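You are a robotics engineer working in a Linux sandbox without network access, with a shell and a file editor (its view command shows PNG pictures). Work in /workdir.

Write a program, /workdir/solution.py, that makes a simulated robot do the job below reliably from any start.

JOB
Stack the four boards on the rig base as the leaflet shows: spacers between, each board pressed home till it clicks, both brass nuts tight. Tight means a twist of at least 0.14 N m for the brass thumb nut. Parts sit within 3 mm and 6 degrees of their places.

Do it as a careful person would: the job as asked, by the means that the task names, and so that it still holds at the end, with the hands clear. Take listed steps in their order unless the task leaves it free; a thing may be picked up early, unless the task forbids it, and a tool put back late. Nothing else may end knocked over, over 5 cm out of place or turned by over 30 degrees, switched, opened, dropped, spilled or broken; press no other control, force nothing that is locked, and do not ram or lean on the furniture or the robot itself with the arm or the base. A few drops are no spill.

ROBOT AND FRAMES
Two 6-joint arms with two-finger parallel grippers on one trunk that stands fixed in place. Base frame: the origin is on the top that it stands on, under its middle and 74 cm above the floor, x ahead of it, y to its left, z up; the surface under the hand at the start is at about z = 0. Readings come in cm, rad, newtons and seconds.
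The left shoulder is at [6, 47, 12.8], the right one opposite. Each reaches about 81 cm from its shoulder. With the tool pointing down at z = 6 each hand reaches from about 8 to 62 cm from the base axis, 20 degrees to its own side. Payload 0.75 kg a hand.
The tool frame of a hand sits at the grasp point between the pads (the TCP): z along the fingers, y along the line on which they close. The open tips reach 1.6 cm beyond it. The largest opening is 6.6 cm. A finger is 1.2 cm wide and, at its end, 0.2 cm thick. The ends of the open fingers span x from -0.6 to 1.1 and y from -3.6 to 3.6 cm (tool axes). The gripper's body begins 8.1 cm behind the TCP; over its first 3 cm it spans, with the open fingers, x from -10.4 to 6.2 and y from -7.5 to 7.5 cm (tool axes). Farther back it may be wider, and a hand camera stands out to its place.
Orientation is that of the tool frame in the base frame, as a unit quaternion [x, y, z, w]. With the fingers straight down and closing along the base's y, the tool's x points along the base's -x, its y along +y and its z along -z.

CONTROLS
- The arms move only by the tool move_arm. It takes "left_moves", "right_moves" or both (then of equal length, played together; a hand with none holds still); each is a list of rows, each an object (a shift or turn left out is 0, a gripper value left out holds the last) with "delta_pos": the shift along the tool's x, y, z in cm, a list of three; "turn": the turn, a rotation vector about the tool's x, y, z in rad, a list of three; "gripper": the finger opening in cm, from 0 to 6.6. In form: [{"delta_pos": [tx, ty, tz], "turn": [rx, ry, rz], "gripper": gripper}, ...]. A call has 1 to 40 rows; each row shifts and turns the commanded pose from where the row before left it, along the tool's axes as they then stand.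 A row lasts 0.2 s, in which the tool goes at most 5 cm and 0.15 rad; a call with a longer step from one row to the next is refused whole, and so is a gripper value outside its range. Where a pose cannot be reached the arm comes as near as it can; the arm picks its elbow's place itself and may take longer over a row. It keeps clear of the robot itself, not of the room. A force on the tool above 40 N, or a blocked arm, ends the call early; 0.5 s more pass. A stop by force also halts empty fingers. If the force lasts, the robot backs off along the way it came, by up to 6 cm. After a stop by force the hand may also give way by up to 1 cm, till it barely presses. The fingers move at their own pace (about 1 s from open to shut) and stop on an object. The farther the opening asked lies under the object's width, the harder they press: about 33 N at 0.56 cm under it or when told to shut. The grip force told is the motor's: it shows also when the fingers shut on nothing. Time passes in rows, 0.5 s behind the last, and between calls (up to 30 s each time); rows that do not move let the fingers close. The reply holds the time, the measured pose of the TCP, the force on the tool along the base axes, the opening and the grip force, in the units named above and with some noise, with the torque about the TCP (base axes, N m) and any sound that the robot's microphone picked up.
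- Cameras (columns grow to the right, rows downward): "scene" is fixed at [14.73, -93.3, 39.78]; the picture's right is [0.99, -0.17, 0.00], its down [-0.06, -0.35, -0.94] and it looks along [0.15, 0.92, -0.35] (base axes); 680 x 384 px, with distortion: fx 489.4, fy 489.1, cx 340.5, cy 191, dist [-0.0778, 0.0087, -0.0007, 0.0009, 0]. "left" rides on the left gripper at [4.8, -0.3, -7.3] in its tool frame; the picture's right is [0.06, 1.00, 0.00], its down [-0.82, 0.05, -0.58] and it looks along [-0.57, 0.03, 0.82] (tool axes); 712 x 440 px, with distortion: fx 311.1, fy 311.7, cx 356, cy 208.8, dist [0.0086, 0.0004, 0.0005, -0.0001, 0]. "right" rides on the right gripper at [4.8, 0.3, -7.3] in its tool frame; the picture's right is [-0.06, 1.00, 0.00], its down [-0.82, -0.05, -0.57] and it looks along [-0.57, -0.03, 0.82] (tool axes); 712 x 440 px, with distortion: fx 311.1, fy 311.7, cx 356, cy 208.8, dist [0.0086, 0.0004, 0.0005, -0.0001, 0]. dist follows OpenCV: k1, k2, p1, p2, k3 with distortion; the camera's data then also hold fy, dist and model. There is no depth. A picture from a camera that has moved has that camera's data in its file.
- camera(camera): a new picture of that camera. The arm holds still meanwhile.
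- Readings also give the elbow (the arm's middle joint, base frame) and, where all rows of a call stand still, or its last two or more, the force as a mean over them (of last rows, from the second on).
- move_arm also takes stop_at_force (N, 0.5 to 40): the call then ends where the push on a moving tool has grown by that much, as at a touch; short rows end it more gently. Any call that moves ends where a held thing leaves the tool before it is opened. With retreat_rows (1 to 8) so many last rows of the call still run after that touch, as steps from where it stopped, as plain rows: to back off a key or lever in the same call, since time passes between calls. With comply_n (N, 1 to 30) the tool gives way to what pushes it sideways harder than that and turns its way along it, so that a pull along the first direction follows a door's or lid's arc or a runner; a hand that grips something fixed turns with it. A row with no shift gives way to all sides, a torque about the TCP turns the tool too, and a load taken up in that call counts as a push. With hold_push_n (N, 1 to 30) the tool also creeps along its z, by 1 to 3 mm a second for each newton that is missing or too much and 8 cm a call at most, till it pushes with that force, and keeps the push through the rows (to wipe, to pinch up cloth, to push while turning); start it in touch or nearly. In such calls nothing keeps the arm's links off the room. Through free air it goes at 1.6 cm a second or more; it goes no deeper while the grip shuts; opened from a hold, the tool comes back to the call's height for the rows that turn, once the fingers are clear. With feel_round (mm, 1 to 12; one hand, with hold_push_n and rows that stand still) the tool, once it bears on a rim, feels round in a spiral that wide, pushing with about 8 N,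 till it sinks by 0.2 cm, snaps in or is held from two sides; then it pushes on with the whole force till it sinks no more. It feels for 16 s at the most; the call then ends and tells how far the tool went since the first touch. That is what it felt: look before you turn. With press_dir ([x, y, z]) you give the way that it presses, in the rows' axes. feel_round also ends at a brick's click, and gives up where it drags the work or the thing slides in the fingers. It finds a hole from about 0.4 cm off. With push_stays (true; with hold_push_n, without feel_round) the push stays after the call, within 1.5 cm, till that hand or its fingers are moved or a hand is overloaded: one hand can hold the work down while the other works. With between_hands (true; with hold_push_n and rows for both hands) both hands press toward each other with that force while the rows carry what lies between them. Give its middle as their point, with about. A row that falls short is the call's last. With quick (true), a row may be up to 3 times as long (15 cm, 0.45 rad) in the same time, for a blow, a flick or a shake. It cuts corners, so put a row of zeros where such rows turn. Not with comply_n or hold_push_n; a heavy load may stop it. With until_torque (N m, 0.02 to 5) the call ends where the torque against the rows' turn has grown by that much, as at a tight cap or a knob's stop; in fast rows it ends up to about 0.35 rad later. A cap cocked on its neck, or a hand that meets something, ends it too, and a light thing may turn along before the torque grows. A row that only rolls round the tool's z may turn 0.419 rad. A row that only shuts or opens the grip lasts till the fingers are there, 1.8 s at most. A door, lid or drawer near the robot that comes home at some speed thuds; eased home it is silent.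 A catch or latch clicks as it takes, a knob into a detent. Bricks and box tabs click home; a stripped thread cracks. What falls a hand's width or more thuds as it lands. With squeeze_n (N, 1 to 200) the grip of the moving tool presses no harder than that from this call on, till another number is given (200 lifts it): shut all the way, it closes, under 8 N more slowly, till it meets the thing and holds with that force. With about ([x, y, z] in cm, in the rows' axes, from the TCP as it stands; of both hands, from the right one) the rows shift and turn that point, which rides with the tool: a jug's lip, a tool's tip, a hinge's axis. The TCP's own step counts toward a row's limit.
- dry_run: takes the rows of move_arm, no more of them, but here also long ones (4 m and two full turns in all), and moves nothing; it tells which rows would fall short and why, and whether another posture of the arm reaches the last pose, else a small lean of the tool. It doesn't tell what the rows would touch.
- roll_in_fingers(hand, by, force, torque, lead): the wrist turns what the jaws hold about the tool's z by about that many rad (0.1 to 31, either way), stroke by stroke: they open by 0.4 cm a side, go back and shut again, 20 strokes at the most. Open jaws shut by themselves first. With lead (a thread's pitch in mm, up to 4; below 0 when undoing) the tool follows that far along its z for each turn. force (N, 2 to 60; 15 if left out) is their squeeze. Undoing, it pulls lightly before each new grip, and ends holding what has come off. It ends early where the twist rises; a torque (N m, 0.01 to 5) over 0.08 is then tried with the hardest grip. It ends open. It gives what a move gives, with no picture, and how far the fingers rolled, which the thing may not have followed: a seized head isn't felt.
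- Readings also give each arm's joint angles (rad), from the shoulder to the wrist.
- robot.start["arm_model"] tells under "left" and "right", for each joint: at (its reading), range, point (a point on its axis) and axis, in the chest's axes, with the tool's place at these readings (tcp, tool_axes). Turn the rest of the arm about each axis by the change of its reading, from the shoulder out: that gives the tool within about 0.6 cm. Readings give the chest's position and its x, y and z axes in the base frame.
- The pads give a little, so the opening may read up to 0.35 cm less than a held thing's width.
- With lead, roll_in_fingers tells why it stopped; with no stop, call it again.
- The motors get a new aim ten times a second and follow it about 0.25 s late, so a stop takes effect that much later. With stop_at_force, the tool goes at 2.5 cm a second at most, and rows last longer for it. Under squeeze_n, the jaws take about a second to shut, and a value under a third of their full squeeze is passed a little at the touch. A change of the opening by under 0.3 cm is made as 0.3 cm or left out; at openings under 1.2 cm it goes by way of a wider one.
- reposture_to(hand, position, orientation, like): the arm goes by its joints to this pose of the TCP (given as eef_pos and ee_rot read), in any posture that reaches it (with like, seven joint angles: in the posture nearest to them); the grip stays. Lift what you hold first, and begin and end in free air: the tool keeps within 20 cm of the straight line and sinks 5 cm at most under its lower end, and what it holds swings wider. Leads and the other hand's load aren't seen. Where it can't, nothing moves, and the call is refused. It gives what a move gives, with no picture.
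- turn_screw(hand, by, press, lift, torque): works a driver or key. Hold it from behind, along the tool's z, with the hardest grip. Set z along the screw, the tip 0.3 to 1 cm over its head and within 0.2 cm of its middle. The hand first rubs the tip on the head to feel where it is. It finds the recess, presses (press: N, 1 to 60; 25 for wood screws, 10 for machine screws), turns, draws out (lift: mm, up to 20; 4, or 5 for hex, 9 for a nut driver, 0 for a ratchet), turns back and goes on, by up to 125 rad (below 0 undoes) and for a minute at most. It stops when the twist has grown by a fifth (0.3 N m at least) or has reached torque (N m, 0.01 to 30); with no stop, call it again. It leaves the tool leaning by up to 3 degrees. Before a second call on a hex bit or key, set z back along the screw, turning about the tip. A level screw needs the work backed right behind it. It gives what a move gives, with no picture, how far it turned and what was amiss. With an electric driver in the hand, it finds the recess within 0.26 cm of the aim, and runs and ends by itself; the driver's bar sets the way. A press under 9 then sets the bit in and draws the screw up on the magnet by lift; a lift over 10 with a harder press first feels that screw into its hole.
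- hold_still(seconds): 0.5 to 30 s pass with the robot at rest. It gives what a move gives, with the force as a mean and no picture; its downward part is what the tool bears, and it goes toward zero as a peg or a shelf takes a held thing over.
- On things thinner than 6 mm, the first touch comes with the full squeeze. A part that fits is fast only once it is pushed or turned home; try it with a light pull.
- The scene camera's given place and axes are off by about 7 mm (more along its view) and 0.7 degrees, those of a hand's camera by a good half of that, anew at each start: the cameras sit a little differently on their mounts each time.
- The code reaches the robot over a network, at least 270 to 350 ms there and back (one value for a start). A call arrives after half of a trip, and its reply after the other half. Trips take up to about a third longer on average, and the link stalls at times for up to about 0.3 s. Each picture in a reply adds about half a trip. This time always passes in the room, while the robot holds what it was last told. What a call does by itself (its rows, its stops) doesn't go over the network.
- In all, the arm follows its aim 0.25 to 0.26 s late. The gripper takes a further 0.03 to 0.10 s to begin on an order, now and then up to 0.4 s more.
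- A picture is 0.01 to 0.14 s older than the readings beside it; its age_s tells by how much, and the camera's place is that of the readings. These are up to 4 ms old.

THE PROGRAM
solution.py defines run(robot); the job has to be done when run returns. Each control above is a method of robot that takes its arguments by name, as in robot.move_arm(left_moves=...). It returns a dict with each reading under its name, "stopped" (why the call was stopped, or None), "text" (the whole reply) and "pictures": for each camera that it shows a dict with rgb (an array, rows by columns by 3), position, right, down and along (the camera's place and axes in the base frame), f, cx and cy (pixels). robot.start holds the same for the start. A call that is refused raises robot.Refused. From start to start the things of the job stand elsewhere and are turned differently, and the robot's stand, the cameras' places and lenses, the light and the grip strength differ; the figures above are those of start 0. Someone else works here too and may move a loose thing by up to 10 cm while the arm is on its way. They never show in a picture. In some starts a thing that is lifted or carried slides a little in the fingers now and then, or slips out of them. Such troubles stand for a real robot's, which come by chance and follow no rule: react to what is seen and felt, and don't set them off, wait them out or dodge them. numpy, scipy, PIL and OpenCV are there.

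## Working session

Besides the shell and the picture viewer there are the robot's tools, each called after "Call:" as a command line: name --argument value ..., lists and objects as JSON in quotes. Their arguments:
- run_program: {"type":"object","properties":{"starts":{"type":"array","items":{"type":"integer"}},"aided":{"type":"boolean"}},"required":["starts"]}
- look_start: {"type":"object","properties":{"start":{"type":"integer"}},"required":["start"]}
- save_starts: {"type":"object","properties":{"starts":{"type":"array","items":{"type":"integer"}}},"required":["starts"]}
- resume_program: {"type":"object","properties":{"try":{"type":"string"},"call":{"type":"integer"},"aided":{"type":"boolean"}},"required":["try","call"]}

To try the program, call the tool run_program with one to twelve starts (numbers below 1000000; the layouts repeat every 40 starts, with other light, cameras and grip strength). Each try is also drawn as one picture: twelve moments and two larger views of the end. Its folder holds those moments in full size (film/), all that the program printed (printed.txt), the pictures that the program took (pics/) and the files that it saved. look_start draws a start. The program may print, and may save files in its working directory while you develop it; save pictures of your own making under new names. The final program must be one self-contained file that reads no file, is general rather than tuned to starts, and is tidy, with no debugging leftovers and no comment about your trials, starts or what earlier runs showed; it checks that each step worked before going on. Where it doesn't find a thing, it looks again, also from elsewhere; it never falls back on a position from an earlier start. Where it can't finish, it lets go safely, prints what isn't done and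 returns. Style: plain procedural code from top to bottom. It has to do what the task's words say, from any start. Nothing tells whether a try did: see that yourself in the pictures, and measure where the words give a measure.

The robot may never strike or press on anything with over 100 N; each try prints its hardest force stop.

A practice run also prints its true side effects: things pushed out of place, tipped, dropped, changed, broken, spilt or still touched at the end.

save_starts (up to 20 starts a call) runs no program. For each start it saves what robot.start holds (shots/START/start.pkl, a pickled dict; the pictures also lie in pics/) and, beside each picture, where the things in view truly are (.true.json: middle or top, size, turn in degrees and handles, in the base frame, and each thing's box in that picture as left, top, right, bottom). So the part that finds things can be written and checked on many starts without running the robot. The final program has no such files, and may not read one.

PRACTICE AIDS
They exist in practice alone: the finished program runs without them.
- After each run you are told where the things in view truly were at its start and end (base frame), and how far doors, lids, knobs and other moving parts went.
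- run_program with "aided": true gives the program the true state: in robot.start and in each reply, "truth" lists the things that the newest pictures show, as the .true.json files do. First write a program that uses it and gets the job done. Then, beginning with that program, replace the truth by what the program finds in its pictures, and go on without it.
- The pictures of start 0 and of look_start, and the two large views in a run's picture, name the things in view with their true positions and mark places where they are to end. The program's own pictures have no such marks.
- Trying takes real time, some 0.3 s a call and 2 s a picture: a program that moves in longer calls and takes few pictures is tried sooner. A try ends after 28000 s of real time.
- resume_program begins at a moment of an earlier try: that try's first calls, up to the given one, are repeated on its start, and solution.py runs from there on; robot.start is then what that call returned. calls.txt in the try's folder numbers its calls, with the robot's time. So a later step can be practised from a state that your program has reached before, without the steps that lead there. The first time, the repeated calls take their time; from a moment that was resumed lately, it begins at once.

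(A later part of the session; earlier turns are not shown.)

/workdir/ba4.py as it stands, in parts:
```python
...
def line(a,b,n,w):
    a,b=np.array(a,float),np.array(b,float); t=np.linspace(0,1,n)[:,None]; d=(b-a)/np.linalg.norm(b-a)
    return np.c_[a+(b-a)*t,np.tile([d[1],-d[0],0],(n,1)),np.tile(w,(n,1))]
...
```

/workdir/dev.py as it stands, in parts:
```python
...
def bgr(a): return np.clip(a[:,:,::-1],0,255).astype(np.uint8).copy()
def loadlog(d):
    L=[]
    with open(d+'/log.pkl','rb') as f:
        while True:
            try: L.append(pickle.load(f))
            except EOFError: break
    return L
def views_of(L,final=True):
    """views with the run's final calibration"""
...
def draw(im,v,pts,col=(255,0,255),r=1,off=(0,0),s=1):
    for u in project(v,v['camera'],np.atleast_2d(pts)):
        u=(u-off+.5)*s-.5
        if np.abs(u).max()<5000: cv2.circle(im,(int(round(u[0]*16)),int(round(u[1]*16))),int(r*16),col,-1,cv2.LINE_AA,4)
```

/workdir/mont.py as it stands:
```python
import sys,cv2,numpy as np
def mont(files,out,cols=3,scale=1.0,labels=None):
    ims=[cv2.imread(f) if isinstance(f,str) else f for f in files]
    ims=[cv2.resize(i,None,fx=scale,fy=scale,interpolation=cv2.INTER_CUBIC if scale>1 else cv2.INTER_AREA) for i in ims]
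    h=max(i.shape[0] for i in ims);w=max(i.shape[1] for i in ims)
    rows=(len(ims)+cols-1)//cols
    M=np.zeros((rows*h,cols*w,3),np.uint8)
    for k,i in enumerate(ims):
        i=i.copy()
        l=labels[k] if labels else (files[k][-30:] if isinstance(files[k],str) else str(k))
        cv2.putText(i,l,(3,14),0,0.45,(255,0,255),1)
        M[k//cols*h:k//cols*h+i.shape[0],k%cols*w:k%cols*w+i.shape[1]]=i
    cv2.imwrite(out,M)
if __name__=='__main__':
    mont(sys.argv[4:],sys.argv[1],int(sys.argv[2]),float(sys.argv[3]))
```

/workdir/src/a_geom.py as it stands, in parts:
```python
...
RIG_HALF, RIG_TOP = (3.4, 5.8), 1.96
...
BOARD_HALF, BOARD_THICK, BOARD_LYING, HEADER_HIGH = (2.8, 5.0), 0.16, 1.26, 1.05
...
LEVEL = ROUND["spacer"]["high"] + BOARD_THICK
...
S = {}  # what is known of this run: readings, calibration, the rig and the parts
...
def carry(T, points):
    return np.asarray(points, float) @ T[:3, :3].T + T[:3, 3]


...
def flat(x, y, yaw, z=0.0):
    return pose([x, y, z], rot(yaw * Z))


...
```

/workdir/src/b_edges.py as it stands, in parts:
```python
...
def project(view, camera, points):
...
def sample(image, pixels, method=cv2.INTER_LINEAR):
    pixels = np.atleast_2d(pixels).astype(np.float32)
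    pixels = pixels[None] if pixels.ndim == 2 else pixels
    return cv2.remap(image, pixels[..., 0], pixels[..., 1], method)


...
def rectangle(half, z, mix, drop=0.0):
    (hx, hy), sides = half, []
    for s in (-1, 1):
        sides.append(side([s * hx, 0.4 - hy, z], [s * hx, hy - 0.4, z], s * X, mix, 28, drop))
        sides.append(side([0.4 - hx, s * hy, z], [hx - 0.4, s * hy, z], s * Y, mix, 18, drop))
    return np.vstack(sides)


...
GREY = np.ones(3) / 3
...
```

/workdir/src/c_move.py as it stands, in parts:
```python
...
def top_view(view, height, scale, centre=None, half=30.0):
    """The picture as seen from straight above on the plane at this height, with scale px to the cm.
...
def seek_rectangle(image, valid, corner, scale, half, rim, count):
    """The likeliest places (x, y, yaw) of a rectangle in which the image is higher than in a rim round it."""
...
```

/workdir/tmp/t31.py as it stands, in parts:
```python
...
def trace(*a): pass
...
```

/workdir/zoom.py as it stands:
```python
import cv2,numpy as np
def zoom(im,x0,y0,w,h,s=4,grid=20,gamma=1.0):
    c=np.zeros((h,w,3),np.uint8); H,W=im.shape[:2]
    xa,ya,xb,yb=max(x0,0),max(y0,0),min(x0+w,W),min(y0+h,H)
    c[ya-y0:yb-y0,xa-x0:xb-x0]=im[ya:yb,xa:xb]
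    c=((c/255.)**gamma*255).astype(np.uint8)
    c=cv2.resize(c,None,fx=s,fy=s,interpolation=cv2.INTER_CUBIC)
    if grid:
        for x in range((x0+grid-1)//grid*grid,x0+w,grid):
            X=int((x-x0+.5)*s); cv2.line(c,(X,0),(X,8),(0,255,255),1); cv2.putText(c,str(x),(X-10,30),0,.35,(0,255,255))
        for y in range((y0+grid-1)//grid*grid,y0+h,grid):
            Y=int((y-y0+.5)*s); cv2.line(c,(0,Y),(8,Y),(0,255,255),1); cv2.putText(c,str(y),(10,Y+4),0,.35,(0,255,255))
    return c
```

```bash
cd /workdir; cat tmp/v2.py | head -20; python3 tmp/v2.py runs/021_start2 440 447 | cut -c1-220; sed -n '443,447p' runs/021_start2/calls.txt | cut -c1-250; echo; awk '/put_on nut 1/{f=1} f' runs/021_start4/trace.txt | cut -c1-130 | head -36
```

```text
import sys; sys.path.insert(0,'/workdir')
from dev import *
L=loadlog(sys.argv[1]); a,b=int(sys.argv[2]),int(sys.argv[3])
for e in L:
    if e[0]=='call' and a<=e[1]<=b and 'right_eef_pos' in e[4]:
        r=[x for x in e[4].get('truth',[]) if x['name']=='rig base']
        print(e[1],len(e[3].get('right_moves',[])),e[4]['right_eef_pos'],e[4]['right_wrist_force'],'op',e[4]['right_opening'],'q5',e[4]['right_joint angles'][6],r and (r[0]['centre'][:2],r[0]['yaw']))
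440 4 [34.44, -17.67, 10.7] [-1.6, 0.0, 11.5] op 2.22 q5 -2.801 ([35.4, -22.0], -90.0)
441 4 [34.43, -17.67, 10.69] [-0.2, 0.3, 10.8] op 2.22 q5 -2.758 ([35.4, -22.0], -90.0)
442 38 [34.55, -17.78, 10.56] [-3.0, -4.1, 7.0] op 2.22 q5 2.847 ([35.4, -22.0], -89.0)
443 2 [34.5, -17.82, 10.56] [-0.5, -2.3, -1.2] op 3.63 q5 2.854 ([35.4, -22.0], -89.0)
444 17 [34.51, -18.38, 10.63] [-6.1, -6.8, 4.6] op 3.66 q5 -2.831 ([39.1, -18.5], -81.0)
446 2 [34.69, -17.75, 10.71] [-10.4, -12.8, 0.1] op 3.66 q5 -2.833 ([39.4, -18.1], -83.0)
447 5 [34.85, -17.24, 10.88] [-2.4, -1.4, -1.4] op 0.0 q5 -2.833 ([39.4, -18.1], -83.0)
443 871.1 s move_arm
444 875.4 s move_arm
445 875.7 s camera
446 877.2 s move_arm
447 879.0 s move_arm

393 put_on nut 1 t 728.9
   417 load 0.72 38 [ 0.1 -0.9  0.7  0.   1.1 -0. ]
   417 rig [(0.96, 73), (0.96, 73), (0.93, 55), (0.93, 55)] [-1.3 -1.1  0.4  0.  -0.  -1.8]
   422 aligned [ 0.1 -0.1  0.4 -0.2 -0.  -0.1] F [8.3, 6.0, -0.8] Tz 0.04
   423 down [-0.2 -0.   5.2  0.2  0.2  0.1] F [-1.3, -3.6, 4.2] Tz 0.04
   423 seated [-0.2 -0.  -0.3  0.2  0.2  0.1] F [-1.3, -3.6, 4.2] Tz 0.04
427 tighten 1 t 787.0
   431 nut 0.75 [ 35.06 -23.21   8.8 ] [-0.03 -0.01  4.23]
   433 grip 2.23 [0.04 0.06 1.99] F [-2.7, -2.3, -0.1] Tz 0.0
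   434 inch -2.79 0.00 F [-0.3, -1.4, 11.8] Tz 0.07
   435 inch -2.75 0.02 F [1.0, 1.2, 11.8] Tz 0.12
   436 rolled free 2.85 2.23 [ 0.08 -0.02  1.83] F [0.3, -0.3, 9.9] Tz 0.14
   439 nut None None [ 0.43 -0.34  2.2 ]
   441 grip 0.00 [-0.27  0.    2.12] F [-2.5, -2.9, -1.4] Tz -0.07
   441 rolled free -2.83 0.00 [-0.27  0.    2.12] F [-2.5, -2.9, -1.4] Tz -0.07
   447 nut None None [ 0.17 -0.1   4.07]
   452 grip 0.00 [-0.16 -1.28  2.5 ] F [-4.6, -11.7, 21.6] Tz -0.06
   452 rolled free -2.85 0.00 [-0.16 -1.28  2.5 ] F [-4.6, -11.7, 21.6] Tz -0.06
   456 nut None None [0.15 0.03 3.92]
   461 grip 0.00 [-0.05 -1.4   2.48] F [-2.5, -5.0, 18.8] Tz -0.01
   461 rolled free -2.85 0.00 [-0.05 -1.4   2.48] F [-2.5, -5.0, 18.8] Tz -0.01
   467 nut None None [ 0.09 -0.03  4.11]
   472 grip 0.00 [-0.18 -1.05  2.52] F [-2.1, -8.9, 18.3] Tz 0.02
   472 rolled free -2.83 0.00 [-0.18 -1.05  2.52] F [-2.1, -8.9, 18.3] Tz 0.02
   477 nut None None [-0.01 -0.06  4.06]
   482 grip 0.00 [-0.09 -1.57  2.51] F [-6.5, -12.5, 23.1] Tz -0.14
   482 rolled free -2.84 0.00 [-0.09 -1.57  2.51] F [-6.5, -12.5, 23.1] Tz -0.14
   486 nut None None [ 0.12 -0.1   3.95]
   491 grip 0.00 [-0.08 -1.48  2.53] F [-4.7, -10.4, 22.0] Tz -0.03
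   491 rolled free -2.85 0.00 [-0.08 -1.48  2.53] F [-4.7, -10.4, 22.0] Tz -0.03
   496 nut None None [-0.02  0.05  4.15]
   499 grip 0.00 [ 0.08 -0.35  1.91] F [-3.8, -3.1, -0.6] Tz -0.04
   499 rolled free -2.84 0.00 [ 0.08 -0.35  1.91] F [-3.8, -3.1, -0.6] Tz -0.04
   505 nut None None [ 0.22 -0.09  4.08]
   510 grip 0.00 [-0.11 -1.25  2.5 ] F [-1.8, -5.8, 19.5] Tz -0.07
   510 rolled free -2.85 0.00 [-0.11 -1.25  2.5 ] F [-1.8, -5.8, 19.5] Tz -0.07
```

```bash
cd /workdir; ls runs/021_start2/pics | sed -n '1,3p'; ls runs/021_start2/pics | grep -E "^44[2-6]"; python3 - <<'EOF'
import sys; sys.path.insert(0,'/workdir')
from dev import *
for d,ns in [('runs/021_start2',(443,444,445,446)),('runs/021_start4',(436,437,438,439,440))]:
  for e in loadlog(d):
    if e[0]=='call' and e[1] in ns:
        print(e[1],[(t['name'][:5],t['centre'],t['yaw'],t.get('tilt')) for t in e[4].get('truth',[]) if t['name'] in('rig base','white rig board','brass thumb nut')], e[4].get('heard'))
EOF
awk '/put_on nut/{f=1} f' runs/021_start35/trace.txt | cut -c1-130 | head -70
```

```text
000_left.json
000_left.png
000_right.json
443 [('white', [35.4, -22.0, 8.6], -89.0, 0), ('brass', [34.8, -17.8, 9.8], 66.0, 0), ('brass', [34.9, -26.2, 9.5], -152.0, 0), ('rig b', [35.4, -22.0, 4.8], -89.0, 0)] None
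444 [('white', [39.2, -18.5, 8.6], -81.0, 0), ('brass', [37.9, -14.5, 9.8], 23.0, 0), ('brass', [39.2, -22.7, 9.5], -143.0, 0), ('rig b', [39.1, -18.5, 4.8], -81.0, 0)] None
445 [('white', [39.2, -18.5, 8.6], -81.0, 0), ('brass', [37.9, -14.4, 9.8], 23.0, 0), ('brass', [39.2, -22.7, 9.5], -143.0, 0), ('rig b', [39.2, -18.5, 4.8], -81.0, 0)] None
446 [('white', [39.4, -18.0, 8.6], -83.0, 0), ('brass', [38.3, -14.0, 9.8], 21.0, 0), ('brass', [39.4, -22.3, 9.5], -145.0, 0), ('rig b', [39.4, -18.1, 4.8], -83.0, 0)] None
436 [('white', [35.3, -27.1, 8.6], -91.0, 0), ('brass', [34.8, -22.9, 9.9], -78.0, 0), ('brass', [34.6, -31.3, 9.5], -136.0, 0), ('rig b', [35.3, -27.1, 4.8], -91.0, 0)] None
437 [('white', [35.3, -27.1, 8.6], -91.0, 0), ('brass', [34.8, -22.9, 9.9], -78.0, 0), ('brass', [34.6, -31.3, 9.5], -136.0, 0), ('rig b', [35.3, -27.1, 4.8], -91.0, 0)] None
438 [('white', [38.6, -23.7, 8.6], -76.0, 1), ('brass', [37.0, -19.7, 9.9], -147.0, 1), ('brass', [39.0, -27.9, 9.5], -120.0, 1), ('rig b', [38.5, -23.7, 4.8], -76.0, 1)] None
439 [('white', [38.6, -23.7, 8.6], -76.0, 1), ('brass', [37.0, -19.7, 9.9], -147.0, 1), ('brass', [39.0, -27.9, 9.5], -120.0, 1), ('rig b', [38.5, -23.7, 4.8], -76.0, 1)] None
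440 [('white', [38.8, -23.4, 8.6], -78.0, 0), ('brass', [37.3, -19.4, 9.9], -149.0, 0), ('brass', [39.0, -27.6, 9.5], -122.0, 0), ('rig b', [38.7, -23.4, 4.8], -78.0, 0)] None
321 put_on nut -1 t 573.7
   330 load 0.70 38 [ 0.7  1.   0.6 -0.1  1.2  0. ]
   330 rig [(0.96, 65), (0.96, 65), (0.9, 44), (0.92, 44)] [-0.1  0.4  0.6 -0.   0.   0.2]
   333 aligned [ 0.2  0.2 -0.7  0.2 -0.2 -0.3] F [-1.2, 0.1, -5.6] Tz -0.11
   334 down [-0.4  0.3  5.8 -0.3  0.   0.1] F [0.7, 0.9, 7.0] Tz 0.14
   334 seated [-0.4  0.3  0.3 -0.3  0.   0.1] F [0.7, 0.9, 7.0] Tz 0.14
338 tighten -1 t 600.4
   343 nut 0.75 [ 35.11 -26.5    8.8 ] [-0.01  0.06  3.99]
   346 grip 2.30 [ 0.25 -0.11  2.12] F [0.9, 0.2, 1.9] Tz 0.01
   347 inch -2.77 0.00 F [-3.2, -2.2, 8.8] Tz 0.08
   348 inch -2.73 0.01 F [-1.5, -1.6, 6.5] Tz 0.09
   349 rolled free 2.84 2.22 [ 0.16 -0.15  1.96] F [1.5, -0.6, 10.3] Tz 0.18
   352 nut 0.73 [ 35.1  -26.54   8.73] [ 0.24 -0.05  2.04]
   353 grip 2.34 [ 0.3  -0.07  2.06] F [-4.1, -2.8, -0.4] Tz -0.03
   354 inch -2.81 0.00 F [-3.3, -3.0, 11.9] Tz 0.08
   355 inch -2.77 -0.02 F [1.1, -2.0, 10.1] Tz 0.06
   356 rolled free 2.84 2.22 [ 0.11 -0.16  1.94] F [-0.8, -3.2, 7.5] Tz 0.12
   359 nut 0.72 [ 35.28 -26.46   8.93] [0.37 0.04 2.06]
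   361 grip 2.30 [-0.05 -0.09  2.19] F [-1.0, -3.2, -0.1] Tz 0.07
   362 inch -2.80 -0.03 F [2.6, -0.4, 10.0] Tz 0.05
   363 inch -2.77 0.07 F [-0.7, -2.2, 11.2] Tz 0.15
   364 rolled free 2.85 2.22 [-0.14 -0.06  2.05] F [-5.3, -6.0, 5.1] Tz 0.1
   367 nut 0.84 [ 35.29 -26.46   8.87] [-0.    0.22  2.22]
   371 grip 2.34 [ 0.2  -0.09  2.09] F [-2.1, -0.3, -0.2] Tz 0.0
   372 inch -2.81 -0.02 F [-1.6, -2.5, 10.2] Tz 0.06
   373 inch -2.77 0.01 F [-1.0, -0.8, 9.4] Tz 0.09
   374 rolled free 2.84 2.22 [ 0.05 -0.06  1.93] F [-2.6, -2.6, 7.9] Tz 0.13
   377 nut 0.77 [ 35.29 -26.45   8.75] [ 0.08 -0.09  2.18]
   378 grip 2.34 [ 0.07 -0.08  2.2 ] F [-3.1, -3.3, 0.1] Tz 0.06
   379 inch -2.81 0.03 F [2.0, -0.5, 10.7] Tz 0.11
   380 inch -2.76 0.00 F [-0.8, -2.0, 9.0] Tz 0.08
   381 rolled free 2.84 2.22 [-0.09 -0.07  2.08] F [-0.5, -1.3, 4.7] Tz 0.13
   384 nut 0.90 [ 35.29 -26.45   8.71] [-0.07  0.02  2.3 ]
   387 grip 2.34 [ 0.25 -0.06  2.06] F [-3.1, -1.1, 0.2] Tz -0.11
   388 inch -2.79 0.03 F [1.1, -0.6, 10.0] Tz 0.11
   389 inch -2.76 0.08 F [-1.2, -1.2, 9.4] Tz 0.16
   390 rolled free 2.85 2.22 [ 0.11 -0.08  1.89] F [-1.1, -1.6, 6.4] Tz 0.17
   393 nut 0.77 [ 35.29 -26.45   8.67] [ 0.27 -0.05  2.02]
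   395 grip 2.30 [-0.14 -0.06  2.28] F [-4.1, -4.1, -0.4] Tz 0.03
   396 inch -2.82 0.00 F [2.7, -0.3, 11.6] Tz 0.08
   397 inch -2.78 0.11 F [-1.3, -3.8, 11.9] Tz 0.19
   398 inch -2.74 0.06 F [-0.9, -4.4, 9.5] Tz 0.14
   399 inch -2.70 0.03 F [-1.8, -4.3, 12.3] Tz 0.11
  ! 400 move_arm None stopped in row 36 (right hand): the held thing left the tool; the commanded pose is now the measured one 0.0
   400 rolled snug 2.67 0.00 [-0.78  0.24  1.99] F [2.2, 2.9, 0.6] Tz -0.13
   403 nut None None [-0.15  0.67  2.54]
   408 grip 0.00 [ 0.49 -0.36  1.95] F [0.0, 5.3, 8.6] Tz -0.13
   408 rolled snug -2.83 0.00 [ 0.49 -0.36  1.95] F [0.0, 5.3, 8.6] Tz -0.13
   414 nut None None [ 0.17 -0.06  4.19]
   416 grip 0.00 [0.25 0.24 2.21] F [-2.5, 0.2, 2.4] Tz -0.11
   416 rolled snug -2.84 0.00 [0.25 0.24 2.21] F [-2.5, 0.2, 2.4] Tz -0.11
   423 nut None None [-0.02  0.03  4.14]
   428 grip 0.00 [0.58 0.09 2.  ] F [0.6, 1.5, 3.8] Tz -0.13
   428 rolled snug -2.85 0.00 [0.58 0.09 2.  ] F [0.6, 1.5, 3.8] Tz -0.13
   434 nut None None [ 0.23 -0.01  4.16]
   436 grip 0.00 [0.33 0.21 2.03] F [-0.7, 0.9, -0.4] Tz -0.01
   436 rolled snug -2.86 0.00 [0.33 0.21 2.03] F [-0.7, 0.9, -0.4] Tz -0.01
   442 nut None None [ 0.24 -0.11  3.99]
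   444 grip 0.00 [0.42 0.3  2.27] F [-3.9, -1.9, 1.6] Tz -0.06
   444 rolled snug -2.84 0.00 [0.42 0.3  2.27] F [-3.9, -1.9, 1.6] Tz -0.06
   450 nut 0.46 [ 34.92 -25.88   8.81] [-0.06 -0.72  4.3 ]
   452 grip 0.00 [ 0.13 -0.19  2.25] F [-5.2, -4.2, 0.0] Tz -0.18
   452 rolled snug -2.82 0.00 [ 0.13 -0.19  2.25] F [-5.2, -4.2, 0.0] Tz -0.18
   457 nut 0.82 [ 32.72 -24.66   8.7 ] [-1.62 -1.84  4.01]
   460 grip 2.22 [ 0.09 -0.09  1.99] F [-1.2, -0.5, 1.5] Tz -0.14
   461 inch -2.76 0.22 F [-2.2, -2.8, 12.1] Tz 0.3
   462 inch -2.72 0.30 F [-0.3, -2.2, 12.9] Tz 0.38
   463 inch -2.68 0.33 F [1.0, -0.2, 13.5] Tz 0.41
   464 inch -2.64 0.26 F [0.3, -0.9, 12.9] Tz 0.34
   465 inch -2.61 0.31 F [1.1, 0.9, 13.1] Tz 0.39
```

```bash
cd /workdir; awk '/put_on green/{f=1} f' runs/021_start19/trace.txt | cut -c1-150 | head -30; python3 - <<'EOF'
import sys; sys.path.insert(0,'/workdir')
from dev import *
L=loadlog('runs/021_start19'); last=None
for e in L:
    if e[0]=='call' and e[1]>80:
        t=[(t['centre'],t['yaw'],t.get('tilt')) for t in e[4].get('truth',[]) if t['name'] in('rig base','green rig board')]
        if e[1]<112 and 'right_eef_pos' in e[4]: print(e[1],e[4]['right_eef_pos'],e[4]['right_wrist_force'],e[4]['right_opening'],t)
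V=[v for v in views_of(L) if v['tag'] in ('hover','is_in_place') and v['n']>80]
mont([bgr(v['rgb']) for v in V[:6]],'tmp/o.png',3,0.6,labels=[str(v['n']) for v in V])
EOF
```

```text
73 put_on green 0 t 139.4
   85 load 0.79 63 [ 1.1  0.9  1.  -0.3  0.   0.2]
   85 rig [(0.62, 107), (0.62, 107), (0.8, 83), (0.8, 83)] [ 0.4  0.3  0.3  0.  -0.   0. ]
   87 load 0.94 75 [ 0.  -0.1 -0.1 -0.1 -0.2  0. ]
   96 aligned [-0.8  1.9  0.5 -0.  -0.3  0.5] F [7.7, 9.7, 0.5] Tz -0.11
   97 down [-1.1  0.7 -0.5 -0.1  0.4 -0.2] F [0.0, -0.8, 10.6] Tz -0.03
  ! 98 move_arm None stopped in row 3 (right hand): it sank and bears again, or is held from two sides; the commanded pose is now t 5.51
   98 felt [ 0.2  0.9 10.1  0.7 -0.  -0.4] F [2.7, 2.3, 1.3] Tz 0.0
   99 seated [  0.1  -3.1 -13.4  -0.9   0.5  -0. ] F [-1.1, -0.2, 9.2] Tz 0.09
   103 board 0.21 19 [-0.9  4.8 -5.1 -2.1 -0.1 -0.7]
   105 board 0.26 29 [ 0.1 -0.9  0.5 -0.6 -0.   0.7]
   107 board 0.22 24 [ 0.6  1.4 -3.1 -0.1  0.2  0.6]
    part = next_part(robot, kind) |   File "solution.py", line 1275, in g |     try: return f(robot, *a, **k) |                 ~^^^^^^^^^^^^^^^^ |   
end 143
81 [41.87, -26.87, 2.05] [10.0, 4.4, -1.8] 6.61 [([42.1, -26.7, 1.1], -91.0, 0)]
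82 [41.81, -26.88, 2.05] [3.0, 1.0, 0.8] 5.51 [([41.8, -26.7, 1.1], -91.0, 0)]
83 [41.89, -26.82, 4.48] [-0.7, 0.3, -5.6] 5.51 [([41.9, -26.7, 3.6], -91.0, 0)]
84 [17.34, -15.85, 20.36] [4.4, 8.4, 0.4] 5.51 [([17.1, -15.2, 19.5], -90.0, 2)]
86 [35.99, -12.59, 12.08] [0.0, 0.0, 2.2] 5.51 [([35.8, -12.2, 11.1], -90.0, 0), ([35.5, -12.0, 4.8], -90.0, 0)]
88 [35.56, -12.12, 11.48] [0.5, 0.8, 3.1] 5.51 [([35.4, -11.7, 10.5], -90.0, 0), ([35.5, -12.0, 4.8], -90.0, 0)]
89 [35.93, -12.33, 10.94] [-0.6, -0.1, 2.1] 5.51 [([35.8, -11.9, 9.9], -91.0, 0), ([35.5, -12.0, 4.8], -90.0, 0)]
90 [35.58, -12.15, 10.79] [8.7, 9.8, -0.5] 5.51 [([35.4, -11.7, 9.8], -90.0, 0), ([35.5, -12.0, 4.8], -90.0, 0)]
91 [35.79, -12.41, 11.02] [0.0, -0.3, -4.6] 5.51 [([35.6, -12.0, 10.0], -90.0, 1), ([35.5, -12.0, 4.8], -90.0, 0)]
92 [35.68, -12.07, 11.05] [4.0, 3.0, -1.9] 5.51 [([35.5, -11.7, 10.1], -90.0, 0), ([35.5, -12.0, 4.8], -90.0, 0)]
93 [35.85, -12.2, 11.06] [6.4, 8.7, 0.2] 5.51 [([35.7, -11.8, 10.1], -90.0, 0), ([35.5, -12.0, 4.8], -90.0, 0)]
94 [35.67, -12.41, 10.88] [6.4, 7.3, -0.6] 5.51 [([35.5, -12.0, 9.9], -90.0, 0), ([35.5, -12.0, 4.8], -90.0, 0)]
95 [35.77, -12.06, 11.14] [-0.2, -1.8, -3.8] 5.51 [([35.6, -11.7, 10.2], -90.0, 1), ([35.5, -12.0, 4.8], -90.0, 0)]
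96 [35.8, -12.42, 10.94] [7.7, 9.7, 0.5] 5.51 [([35.6, -12.0, 10.0], -91.0, 0), ([35.5, -12.0, 4.8], -90.0, 0)]
97 [35.83, -12.31, 10.67] [0.0, -0.8, 10.6] 5.51 [([35.7, -11.9, 9.7], -90.0, 0), ([35.5, -12.0, 4.8], -90.0, 0)]
98 [35.7, -12.34, 9.63] [2.7, 2.3, 1.3] 5.51 [([35.5, -12.0, 8.7], -90.0, 11), ([35.5, -12.0, 4.8], -90.0, 0)]
99 [35.74, -11.96, 5.83] [-1.1, -0.2, 9.2] 5.32 [([35.6, -11.5, 5.7], -90.0, 28), ([35.5, -12.0, 4.8], -90.0, 0)]
100 [35.84, -12.16, 5.3] [1.5, 1.2, 3.2] 6.61 [([35.6, -11.5, 5.7], -90.0, 28), ([35.5, -12.0, 4.8], -90.0, 0)]
101 [35.93, -12.29, 11.4] [1.8, 1.2, -4.4] 6.61 [([35.6, -11.5, 5.7], -90.0, 28), ([35.5, -12.0, 4.8], -90.0, 0)]
102 [35.82, -12.62, 14.0] [8.6, 10.7, 2.5] 6.61 [([35.6, -11.5, 5.7], -90.0, 28), ([35.5, -12.0, 4.8], -90.0, 0)]
104 [35.9, -12.77, 14.5] [-5.6, -3.9, -4.5] 6.61 [([35.6, -11.5, 5.7], -90.0, 28), ([35.5, -12.0, 4.8], -90.0, 0)]
106 [35.9, -12.65, 14.04] [6.3, 4.7, 1.6] 6.61 [([35.6, -11.5, 5.7], -90.0, 28), ([35.5, -12.0, 4.8], -90.0, 0)]
108 [34.88, -14.14, 23.79] [-0.8, -0.2, -5.2] 6.61 [([35.6, -11.5, 5.7], -90.0, 28)]
110 [17.03, -25.92, 23.89] [4.5, 4.3, 3.4] 6.61 [([35.6, -11.5, 5.7], -90.0, 28)]
```

View /workdir/tmp/o.png

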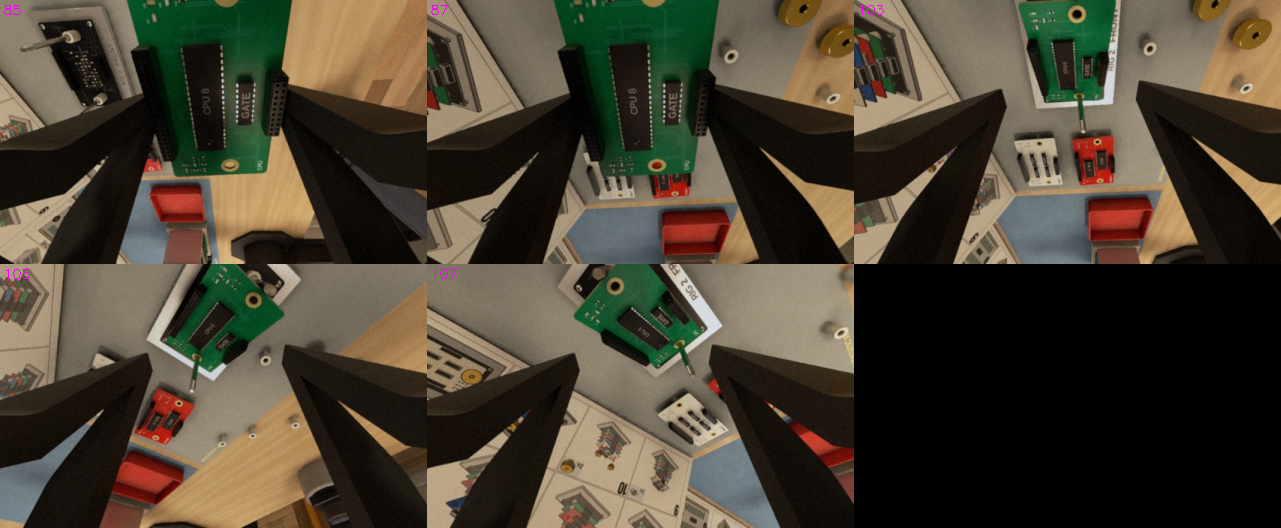

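```bash
cd /workdir; cat > tmp/stat.py <<'EOF'
import sys,glob,re,numpy as np,collections
C=collections.Counter(); AL=collections.defaultdict(list)
for f in sorted(glob.glob('runs/%s/trace.txt'%sys.argv[1])):
    kind=None; n0=0; odd=[]
    for l in open(f):
        w=l.split()
        if len(w)<2: continue
        if w[1]=='put_on': kind='board' if w[2] not in('spacer','nut') else w[2]; C[kind,'n']+=1
        if w[1] in('aligned','felt','further','PUT','LOST','stand_up'): C[kind,w[1]]+=1
        if w[1] in('PUT','LOST','stand_up') or w[1]=='felt' and kind=='board': odd.append(w[0]+':'+w[1]+':'+kind)
        if w[1]=='aligned':
            v=np.array(re.search(r'\[(.*?)\]',l).group(1).split(),float); AL[kind].append(np.hypot(*v[:2]))
        if w[1]=='pressed': C['press',w[2],w[3],w[4]]+=1
        if w[1]=='board' and float(w[2])<.7: odd.append(w[0]+':board '+w[2])
        if w[1]=='spacer' and int(w[2])<9: odd.append(w[0]+':spacer '+w[2])
        if w[0]=='!' and not re.search('sank|torque grew|snap',l): odd.append(w[1]+':'+' '.join(w[3:14]))
    print(f.split('/')[1],odd)
print(sorted(C.items())); print({k:np.percentile(v,[50,90,100]).round(1) for k,v in AL.items()})
EOF
python3 tmp/stat.py '021_*' | cut -c1-600
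```

```text
021_start14 ['282:PUT:board', '400:None stopped in row 4 (right hand): the held thing left', '400:LOST:nut']
021_start17 []
021_start18 []
021_start19 ['98:felt:board', '103:board 0.21', '105:board 0.26', '107:board 0.22']
021_start2 ['148:None stopped in row 1 (right hand): the force on the', '169:felt:board', '303:None stopped in row 1 (right hand): the force on the', '303:felt:board']
021_start25 ['183:felt:board', '250:felt:board', '311:PUT:board']
021_start27 []
021_start32 ['284:felt:board']
021_start35 ['114:None stopped in row 1 (right hand): the force on the', '283:PUT:board', '311:felt:board', '400:None stopped in row 36 (right hand): the held thing left', '480:PUT:nut']
021_start4 []
021_start5 []
021_start9 ['82:felt:board', '211:felt:board']
[(('board', 'PUT'), 3), (('board', 'aligned'), 45), (('board', 'felt'), 9), (('board', 'n'), 45), (('nut', 'LOST'), 1), (('nut', 'PUT'), 1), (('nut', 'aligned'), 21), (('nut', 'felt'), 4), (('nut', 'further'), 1), (('nut', 'n'), 22), (('press', '18', '0', '0'), 2), (('press', '18', '0', '1'), 42), (('press', '28', '0', '1'), 2), (('spacer', 'aligned'), 90), (('spacer', 'felt'), 9), (('spacer', 'further'), 2), (('spacer', 'n'), 90)]
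{'spacer': array([0.6, 0.9, 1.3]), 'board': array([0.5, 0.9, 2.1]), 'nut': array([0.4, 0.9, 0.9])}
```

```bash
cd /workdir; python3 - <<'EOF'
import glob,re
for f in sorted(glob.glob('runs/021_*/trace.txt')):
    L=open(f).read().split('\n'); kind=None
    for i,l in enumerate(L):
        w=l.split()
        if len(w)<2: continue
        if w[1]=='put_on': kind=w[2]; i0=i
        if kind not in('spacer','nut') and w[1] in('felt','PUT'):
            print(f[9:16],kind)
            for m in L[i0+1:i+2]:
                if m.split()[0]!='!': print('   ',m[3:125].split(' Tz')[0])
EOF
```

```text
start14 white
    282 load 0.39 39 [ 0.  -1.   5.9 -0.4 -6.3  1.6]
    282 rig [(0.81, 99), (0.81, 99), (0.91, 68), (0.91, 68)] [ 0.1 -0.5  0.2 -0.  -0.   0. ]
    282 PUT BACK F [5.1, 5.2, 3.0]
    290 rig [(0.98, 103), (0.98, 103), (0.97, 62), (0.97, 62)] [-0.   0.7 -0.1 -0.  -0.  -0. ]
start19 green
    85 load 0.79 63 [ 1.1  0.9  1.  -0.3  0.   0.2]
    85 rig [(0.62, 107), (0.62, 107), (0.8, 83), (0.8, 83)] [ 0.4  0.3  0.3  0.  -0.   0. ]
    87 load 0.94 75 [ 0.  -0.1 -0.1 -0.1 -0.2  0. ]
    96 aligned [-0.8  1.9  0.5 -0.  -0.3  0.5] F [7.7, 9.7, 0.5]
    97 down [-1.1  0.7 -0.5 -0.1  0.4 -0.2] F [0.0, -0.8, 10.6]
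    98 felt [ 0.2  0.9 10.1  0.7 -0.  -0.4] F [2.7, 2.3, 1.3]
    99 seated [  0.1  -3.1 -13.4  -0.9   0.5  -0. ] F [-1.1, -0.2, 9.2]
start2/ red
    163 load 0.80 72 [-0.9 -0.  -0.8  0.5 -0.5  0.4]
    163 rig [(0.85, 91), (0.85, 91), (0.92, 58), (0.92, 58)] [ 0.2 -0.5 -0.  -0.  -0.   0.1]
    165 load 0.92 83 [-0.   0.  -0.1 -0.3  0.2  0. ]
    167 aligned [-0.1 -0.6  1.6  0.1 -0.2  0. ] F [-0.4, 0.0, 1.8]
    168 down [-0.1 -1.6  0.7 -0.1 -0.2  0.1] F [-2.0, 0.5, 12.2]
    169 felt [ 0.3 -1.7 39.4  0.2 -0.6  0.2] F [-0.8, -0.4, 0.9]
    170 seated [ 0.3 -1.5 -5.4 -0.2 -0.2  0.2] F [6.8, 7.4, -2.0]
start2/ white
    296 load 0.62 55 [-1.6 -0.  -0.7  0.9 -0.3  0.1]
    296 rig [(0.86, 75), (0.86, 75), (0.87, 55), (0.87, 55)] [ 0.5 -0.1 -0.  -0.  -0.   0.1]
    298 load 0.78 69 [-0.   0.  -0.1 -0.7 -0.   0. ]
    300 aligned [-0.1 -0.4  0.9 -0.   0.   0.1] F [1.4, 0.2, 2.5]
    301 down [ 0.8  0.1  1.  -0.  -0.2 -0. ] F [-1.0, -3.4, 11.4]
    303 felt [ 1.8  0.6  6.2  0.2 -0.3 -1.2] F [-0.8, -0.8, 1.6]
    304 seated [ 1.8  0.5 -5.5  0.2 -0.2 -0.8] F [-5.1, -3.9, 0.2]
start25 red
    176 load 0.84 73 [-1.7  0.7 -1.4  0.6  0.   0.2]
    176 rig [(0.84, 86), (0.84, 86), (0.95, 57), (0.97, 58)] [-0.1  0.2  0.9  0.  -0.  -0.2]
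    178 load 0.95 82 [ 0.  -0.  -0.1 -0.3 -0.1 -0.1]
    181 aligned [ 0.5 -0.1 -0.6  0.2 -0.3  0.1] F [-6.9, -7.6, -2.8]
    182 down [-1.1 -2.2 -1.  -0.7  0.7 -0. ] F [2.7, 2.5, 13.6]
    183 felt [ 0.5  2.7 41.4 -2.9  1.1 -0.7] F [1.1, -0.3, 3.8]
    184 seated [ 0.3  1.1 -7.4  0.   0.1  0.3] F [-7.2, -7.8, -0.9]
start25 blue
    240 load 0.85 75 [-0.8  0.6  0.2 -0.3 -0.4 -0.1]
    240 rig [(0.83, 85), (0.84, 87), (0.97, 59), (0.97, 59)] [-0.1  0.5  0.7  0.  -0.  -0.3]
    242 load 0.95 84 [-0.   0.   0.   0.1  0.  -0. ]
    248 aligned [ 1.1 -0.6  0.7 -0.4 -0.2 -0. ] F [0.0, 0.8, 2.8]
    249 down [ 0.8 -0.9 -0.9 -0.2 -0.2  0.1] F [-0.6, 0.9, 15.0]
    250 felt [ 0.4  2.8 25.9 -1.8  2.2  0.1] F [3.8, 4.2, 4.4]
    251 seated [ 0.3  1.4 -6.2 -0.1  0.2 -0.1] F [-7.7, -8.5, -1.6]
start25 white
    311 load 0.34 36 [-2.5  0.8 -0.1  3.5  0.2 -1.8]
    311 rig [(0.8, 39), (0.8, 39), (1.0, 35), (1.0, 35)] [ 0.4 -0.4  0.2 -0.   0.   0. ]
    311 PUT BACK F [4.5, 7.6, 2.4]
    319 rig [(0.98, 81), (0.98, 81), (0.96, 47), (0.96, 47)] [-0.1 -0.2  0.1  0.   0.  -0. ]
start32 white
    277 load 0.66 67 [ 0.4  0.6 -0.4 -0.4  0.1  0.6]
    277 rig [(0.76, 94), (0.76, 94), (0.89, 67), (0.89, 67)] [-0.1  0.3 -0.2  0.  -0.   0. ]
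    279 load 0.89 91 [ 0.  -0.  -0.1  0.2  0.   0. ]
    282 aligned [-0.3 -0.7  0.8 -0.1 -0.2 -0.4] F [-3.9, -3.3, -0.7]
    283 down [-1.7 -0.7 -1.  -0.3  0.5  0.2] F [2.6, 0.2, 14.9]
    284 felt [ 1.3  1.6  9.2 -1.6  1.   0.9] F [-1.4, -0.5, 2.3]
    285 seated [ 0.9  0.9 -5.3 -0.3  0.1 -0.1] F [-6.0, -7.0, -1.6]
start35 white
    283 load 0.46 51 [-0.9  1.2  5.1  0.2 -1.8 -0.1]
    283 rig [(0.74, 81), (0.75, 83), (0.91, 59), (0.91, 59)] [ 0.5  0.1 -0.1  0.  -0.   0. ]
    283 PUT BACK F [4.3, 5.3, 2.8]
    291 rig [(0.97, 88), (0.97, 88), (0.98, 50), (0.96, 49)] [-0.1 -0.1  0.1 -0.   0.  -0.1]
start35 white
    283 load 0.46 51 [-0.9  1.2  5.1  0.2 -1.8 -0.1]
    283 rig [(0.74, 81), (0.75, 83), (0.91, 59), (0.91, 59)] [ 0.5  0.1 -0.1  0.  -0.   0. ]
    283 PUT BACK F [4.3, 5.3, 2.8]
    291 rig [(0.97, 88), (0.97, 88), (0.98, 50), (0.96, 49)] [-0.1 -0.1  0.1 -0.   0.  -0.1]
    291 rig [(0.97, 88), (0.97, 88), (0.98, 50), (0.98, 50)] [-0.1 -0.1  0.1 -0.   0.  -0. ]
    291 rig [(0.0, 0), (0.0, 0), (0.0, 0), (0.0, 0)] [-100.   135.     0.     0.     0.     0.3]
    291 rig [(0.0, 0), (0.09, 9), (0.0, 0), (0.0, 0)] [ 87.8 151.6   0.    0.    0.  -89.5]
    291 rig [(0.11, 15), (0.09, 12), (0.11, 9), (0.15, 12)] [165.1 101.8  -0.1  -0.    0.   -5.1]
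    303 load 0.49 51 [-0.3  1.2  2.9  0.3 -1.1 -0.4]
    303 rig [(0.74, 81), (0.75, 82), (0.88, 57), (0.88, 57)] [ 0.2 -0.1 -0.4  0.  -0.   0. ]
    305 load 0.79 84 [-0.4  1.2  3.   0.1 -0.8 -0.5]
    309 aligned [-0.3 -0.9  0.6  0.1 -0.2 -0.3] F [-7.4, -9.3, -2.2]
    310 down [-2.1 -2.6 -1.9 -0.3  0.5 -0. ] F [3.8, 7.1, 13.4]
    311 felt [ 0.4  1.7  3.9 -2.3  1.3  2.2] F [-2.1, -2.3, -0.8]
    312 seated [ 1.1  0.5 -6.  -0.3  0.2  0.1] F [-7.7, -9.5, -1.2]
start9/ green
    74 load 0.89 71 [ 0.4  0.8 -0.2 -0.1 -0.3 -0.3]
    74 rig [(0.65, 112), (0.65, 112), (0.81, 85), (0.81, 85)] [ 0.1 -0.   0.4 -0.  -0.   0. ]
    76 load 0.91 73 [ 0. -0. -0. -0.  0.  0.]
    80 aligned [ 0.6 -0.   1.6  0.3 -0.3  0.2] F [4.6, 3.7, -1.3]
    81 down [-1.8 -2.  -1.3 -0.8  0.6 -0.3] F [-1.8, -0.1, 11.5]
    82 felt [ 1.9  1.  56.9 -4.6  1.6 -0.8] F [1.2, 1.6, 2.4]
    83 seated [ 0.6  0.6 -6.2 -0.3  0.1 -0.1] F [-7.7, -6.4, -0.7]
start9/ blue
    201 load 0.89 76 [-1.2  0.8 -0.1  0.  -0.1 -0.3]
    201 rig [(0.96, 55), (0.98, 56), (0.97, 35), (0.97, 35)] [-0.5  0.3  0.3 -0.  -0.  -0. ]
    203 load 0.93 79 [-0.   0.   0.  -0.1  0.  -0. ]
    209 aligned [-0.6 -0.6 -0.  -0.1  0.2  0. ] F [-6.3, -3.8, -1.9]
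    210 down [-2.4 -0.6 -1.  -0.6  0.8 -0.2] F [2.4, 2.1, 14.5]
    211 felt [-0.3  1.9 24.9 -1.6  0.4 -0.4] F [2.0, 1.5, 2.1]
    212 seated [ 0.2  1.1 -6.1 -0.3  0.4  0. ] F [-4.8, -5.8, -1.3]
```

```bash
cd /workdir; ls runs/021_start19/pics | grep -E "^09[6-9]|^10[0-3]"; tail -32 runs/021_start35/trace.txt | cut -c1-140 | head -14; python3 - <<'EOF'
import sys; sys.path.insert(0,'/workdir')
from dev import *
def trace(*a): pass
import dev; dev.trace=trace
L=loadlog('runs/021_start35')
V=[v for v in views_of(L) if v['n']>478]
ims=[]
for v in V[:6]:
    S.update(v['S']); im=bgr(v['rgb'])
    image, valid, corner = top_view(v, RIG_TOP + S["level"] * LEVEL, 4, S["rig"][:3, 3], 20)
    for x,y,yaw in seek_rectangle(image@GREY, valid, corner, 4, BOARD_HALF, 0.8, 4):
        draw(im,v,carry(flat(x,y,yaw,8.6),rectangle(BOARD_HALF,0,GREY)[:,:3]))
    ims.append(im)
mont(ims,'tmp/o.png',3,0.6,labels=[str(v['n']) for v in V])
EOF
```

```text
   465 rolled tight -2.61 2.30 [-0.14 -0.1   1.88] F [1.1, 0.9, 13.1] Tz 0.39
467 put_on nut 1 t 868.1
   480 load 0.73 37 [ 0.7  1.2  0.5  0.1  2.8 -0. ]
   480 rig [(0.0, 0), (0.09, 7), (0.0, 0), (0.0, 0)] [ 0.3 -3.6  0.2 -0.   0.  -0.5]
   480 PUT BACK F [-1.8, 0.1, 1.8] Tz 0.11
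   488 rig [(0.06, 6), (0.08, 8), (0.12, 7), (0.11, 6)] [-3.9  0.7 -0.   0.   0.   3.4]
   488 rig [(0.07, 8), (0.05, 5), (0.0, 0), (0.0, 0)] [149.4  33.7  -0.1   0.    0.  -68.4]
   488 rig [(0.08, 11), (0.06, 9), (0.11, 9), (0.11, 9)] [155.1 114.9  -0.1   0.    0.  -76.2]
   488 rig [(0.08, 7), (0.08, 7), (0.17, 8), (0.14, 7)] [ 48.1 -96.6  -0.    0.    0.   67.4]
   488 rig [(0.05, 6), (0.05, 6), (0.07, 6), (0.05, 4)] [ 134.  -165.4   -0.    -0.     0.     1. ]
   490 rig [(0.0, 0), (0.0, 0), (0.0, 0), (0.0, 0)] [0. 0. 0. 0. 0. 0.]
   490 rig [(0.0, 0), (0.0, 0), (0.0, 0), (0.0, 0)] [142.5 -32.5   0.    0.    0.   79.7]
   490 rig [(0.04, 4), (0.04, 4), (0.0, 0), (0.1, 6)] [19.6 14.2  0.   0.  -0.  79.4]
   490 rig [(0.0, 0), (0.0, 0), (0.0, 0), (0.0, 0)] [-35.   60.    0.    0.    0.  -29.7]
```

View /workdir/tmp/o.png

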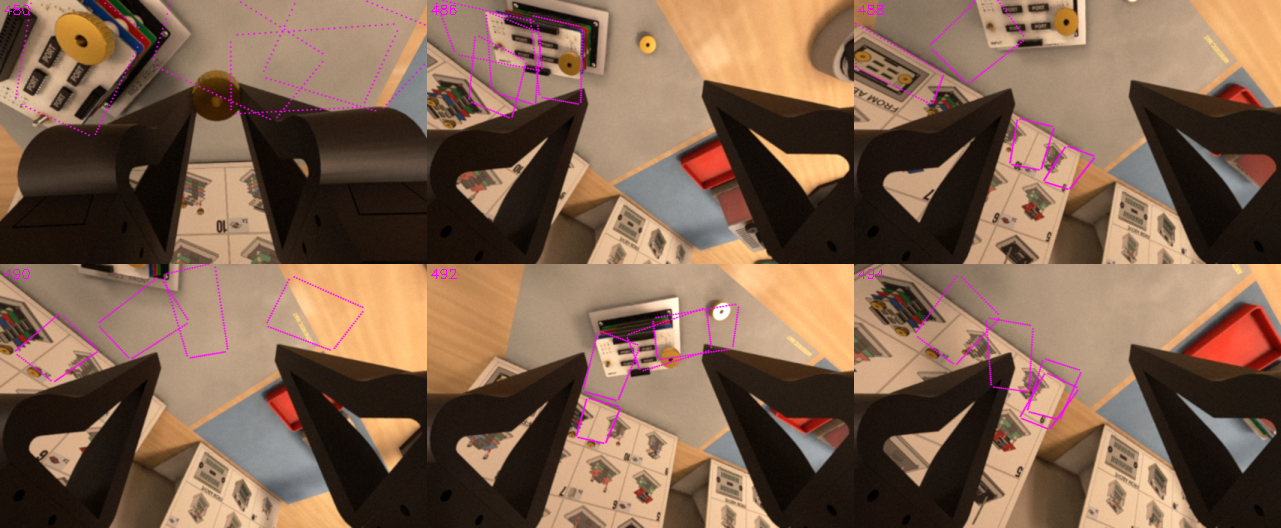

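```bash
cd /workdir; python3 - <<'EOF'
import sys; sys.path.insert(0,'/workdir')
from dev import *
import dev; dev.trace=lambda *a:None
L=loadlog('runs/021_start18')
V=[v for v in views_of(L) if v['tag']=='is_in_place']
ims=[]
for v in V[2::3][:4]:
    S.update(v['S'])
    for h in (0,1.05):
        x,y=np.meshgrid(np.arange(-4,4,.025),np.arange(-6,6,.025),indexing='ij')
        P=carry(S['rig'],np.stack([x,y,0*x+RIG_TOP+(S['level']+1)*LEVEL+h],-1))
        im=bgr(sample(v['rgb'],project(v,v['camera'],P)))
        for k in range(0,480,40): cv2.line(im,(k,0),(k,320),(255,0,255),1)
        for k in range(0,320,40): cv2.line(im,(0,k),(480,k),(255,0,255),1)
        ims.append(im)
mont(ims[:4]+ims[6:],'tmp/o.png',2,1,labels=[' ']*9)
EOF
```

```text
(no output)
```

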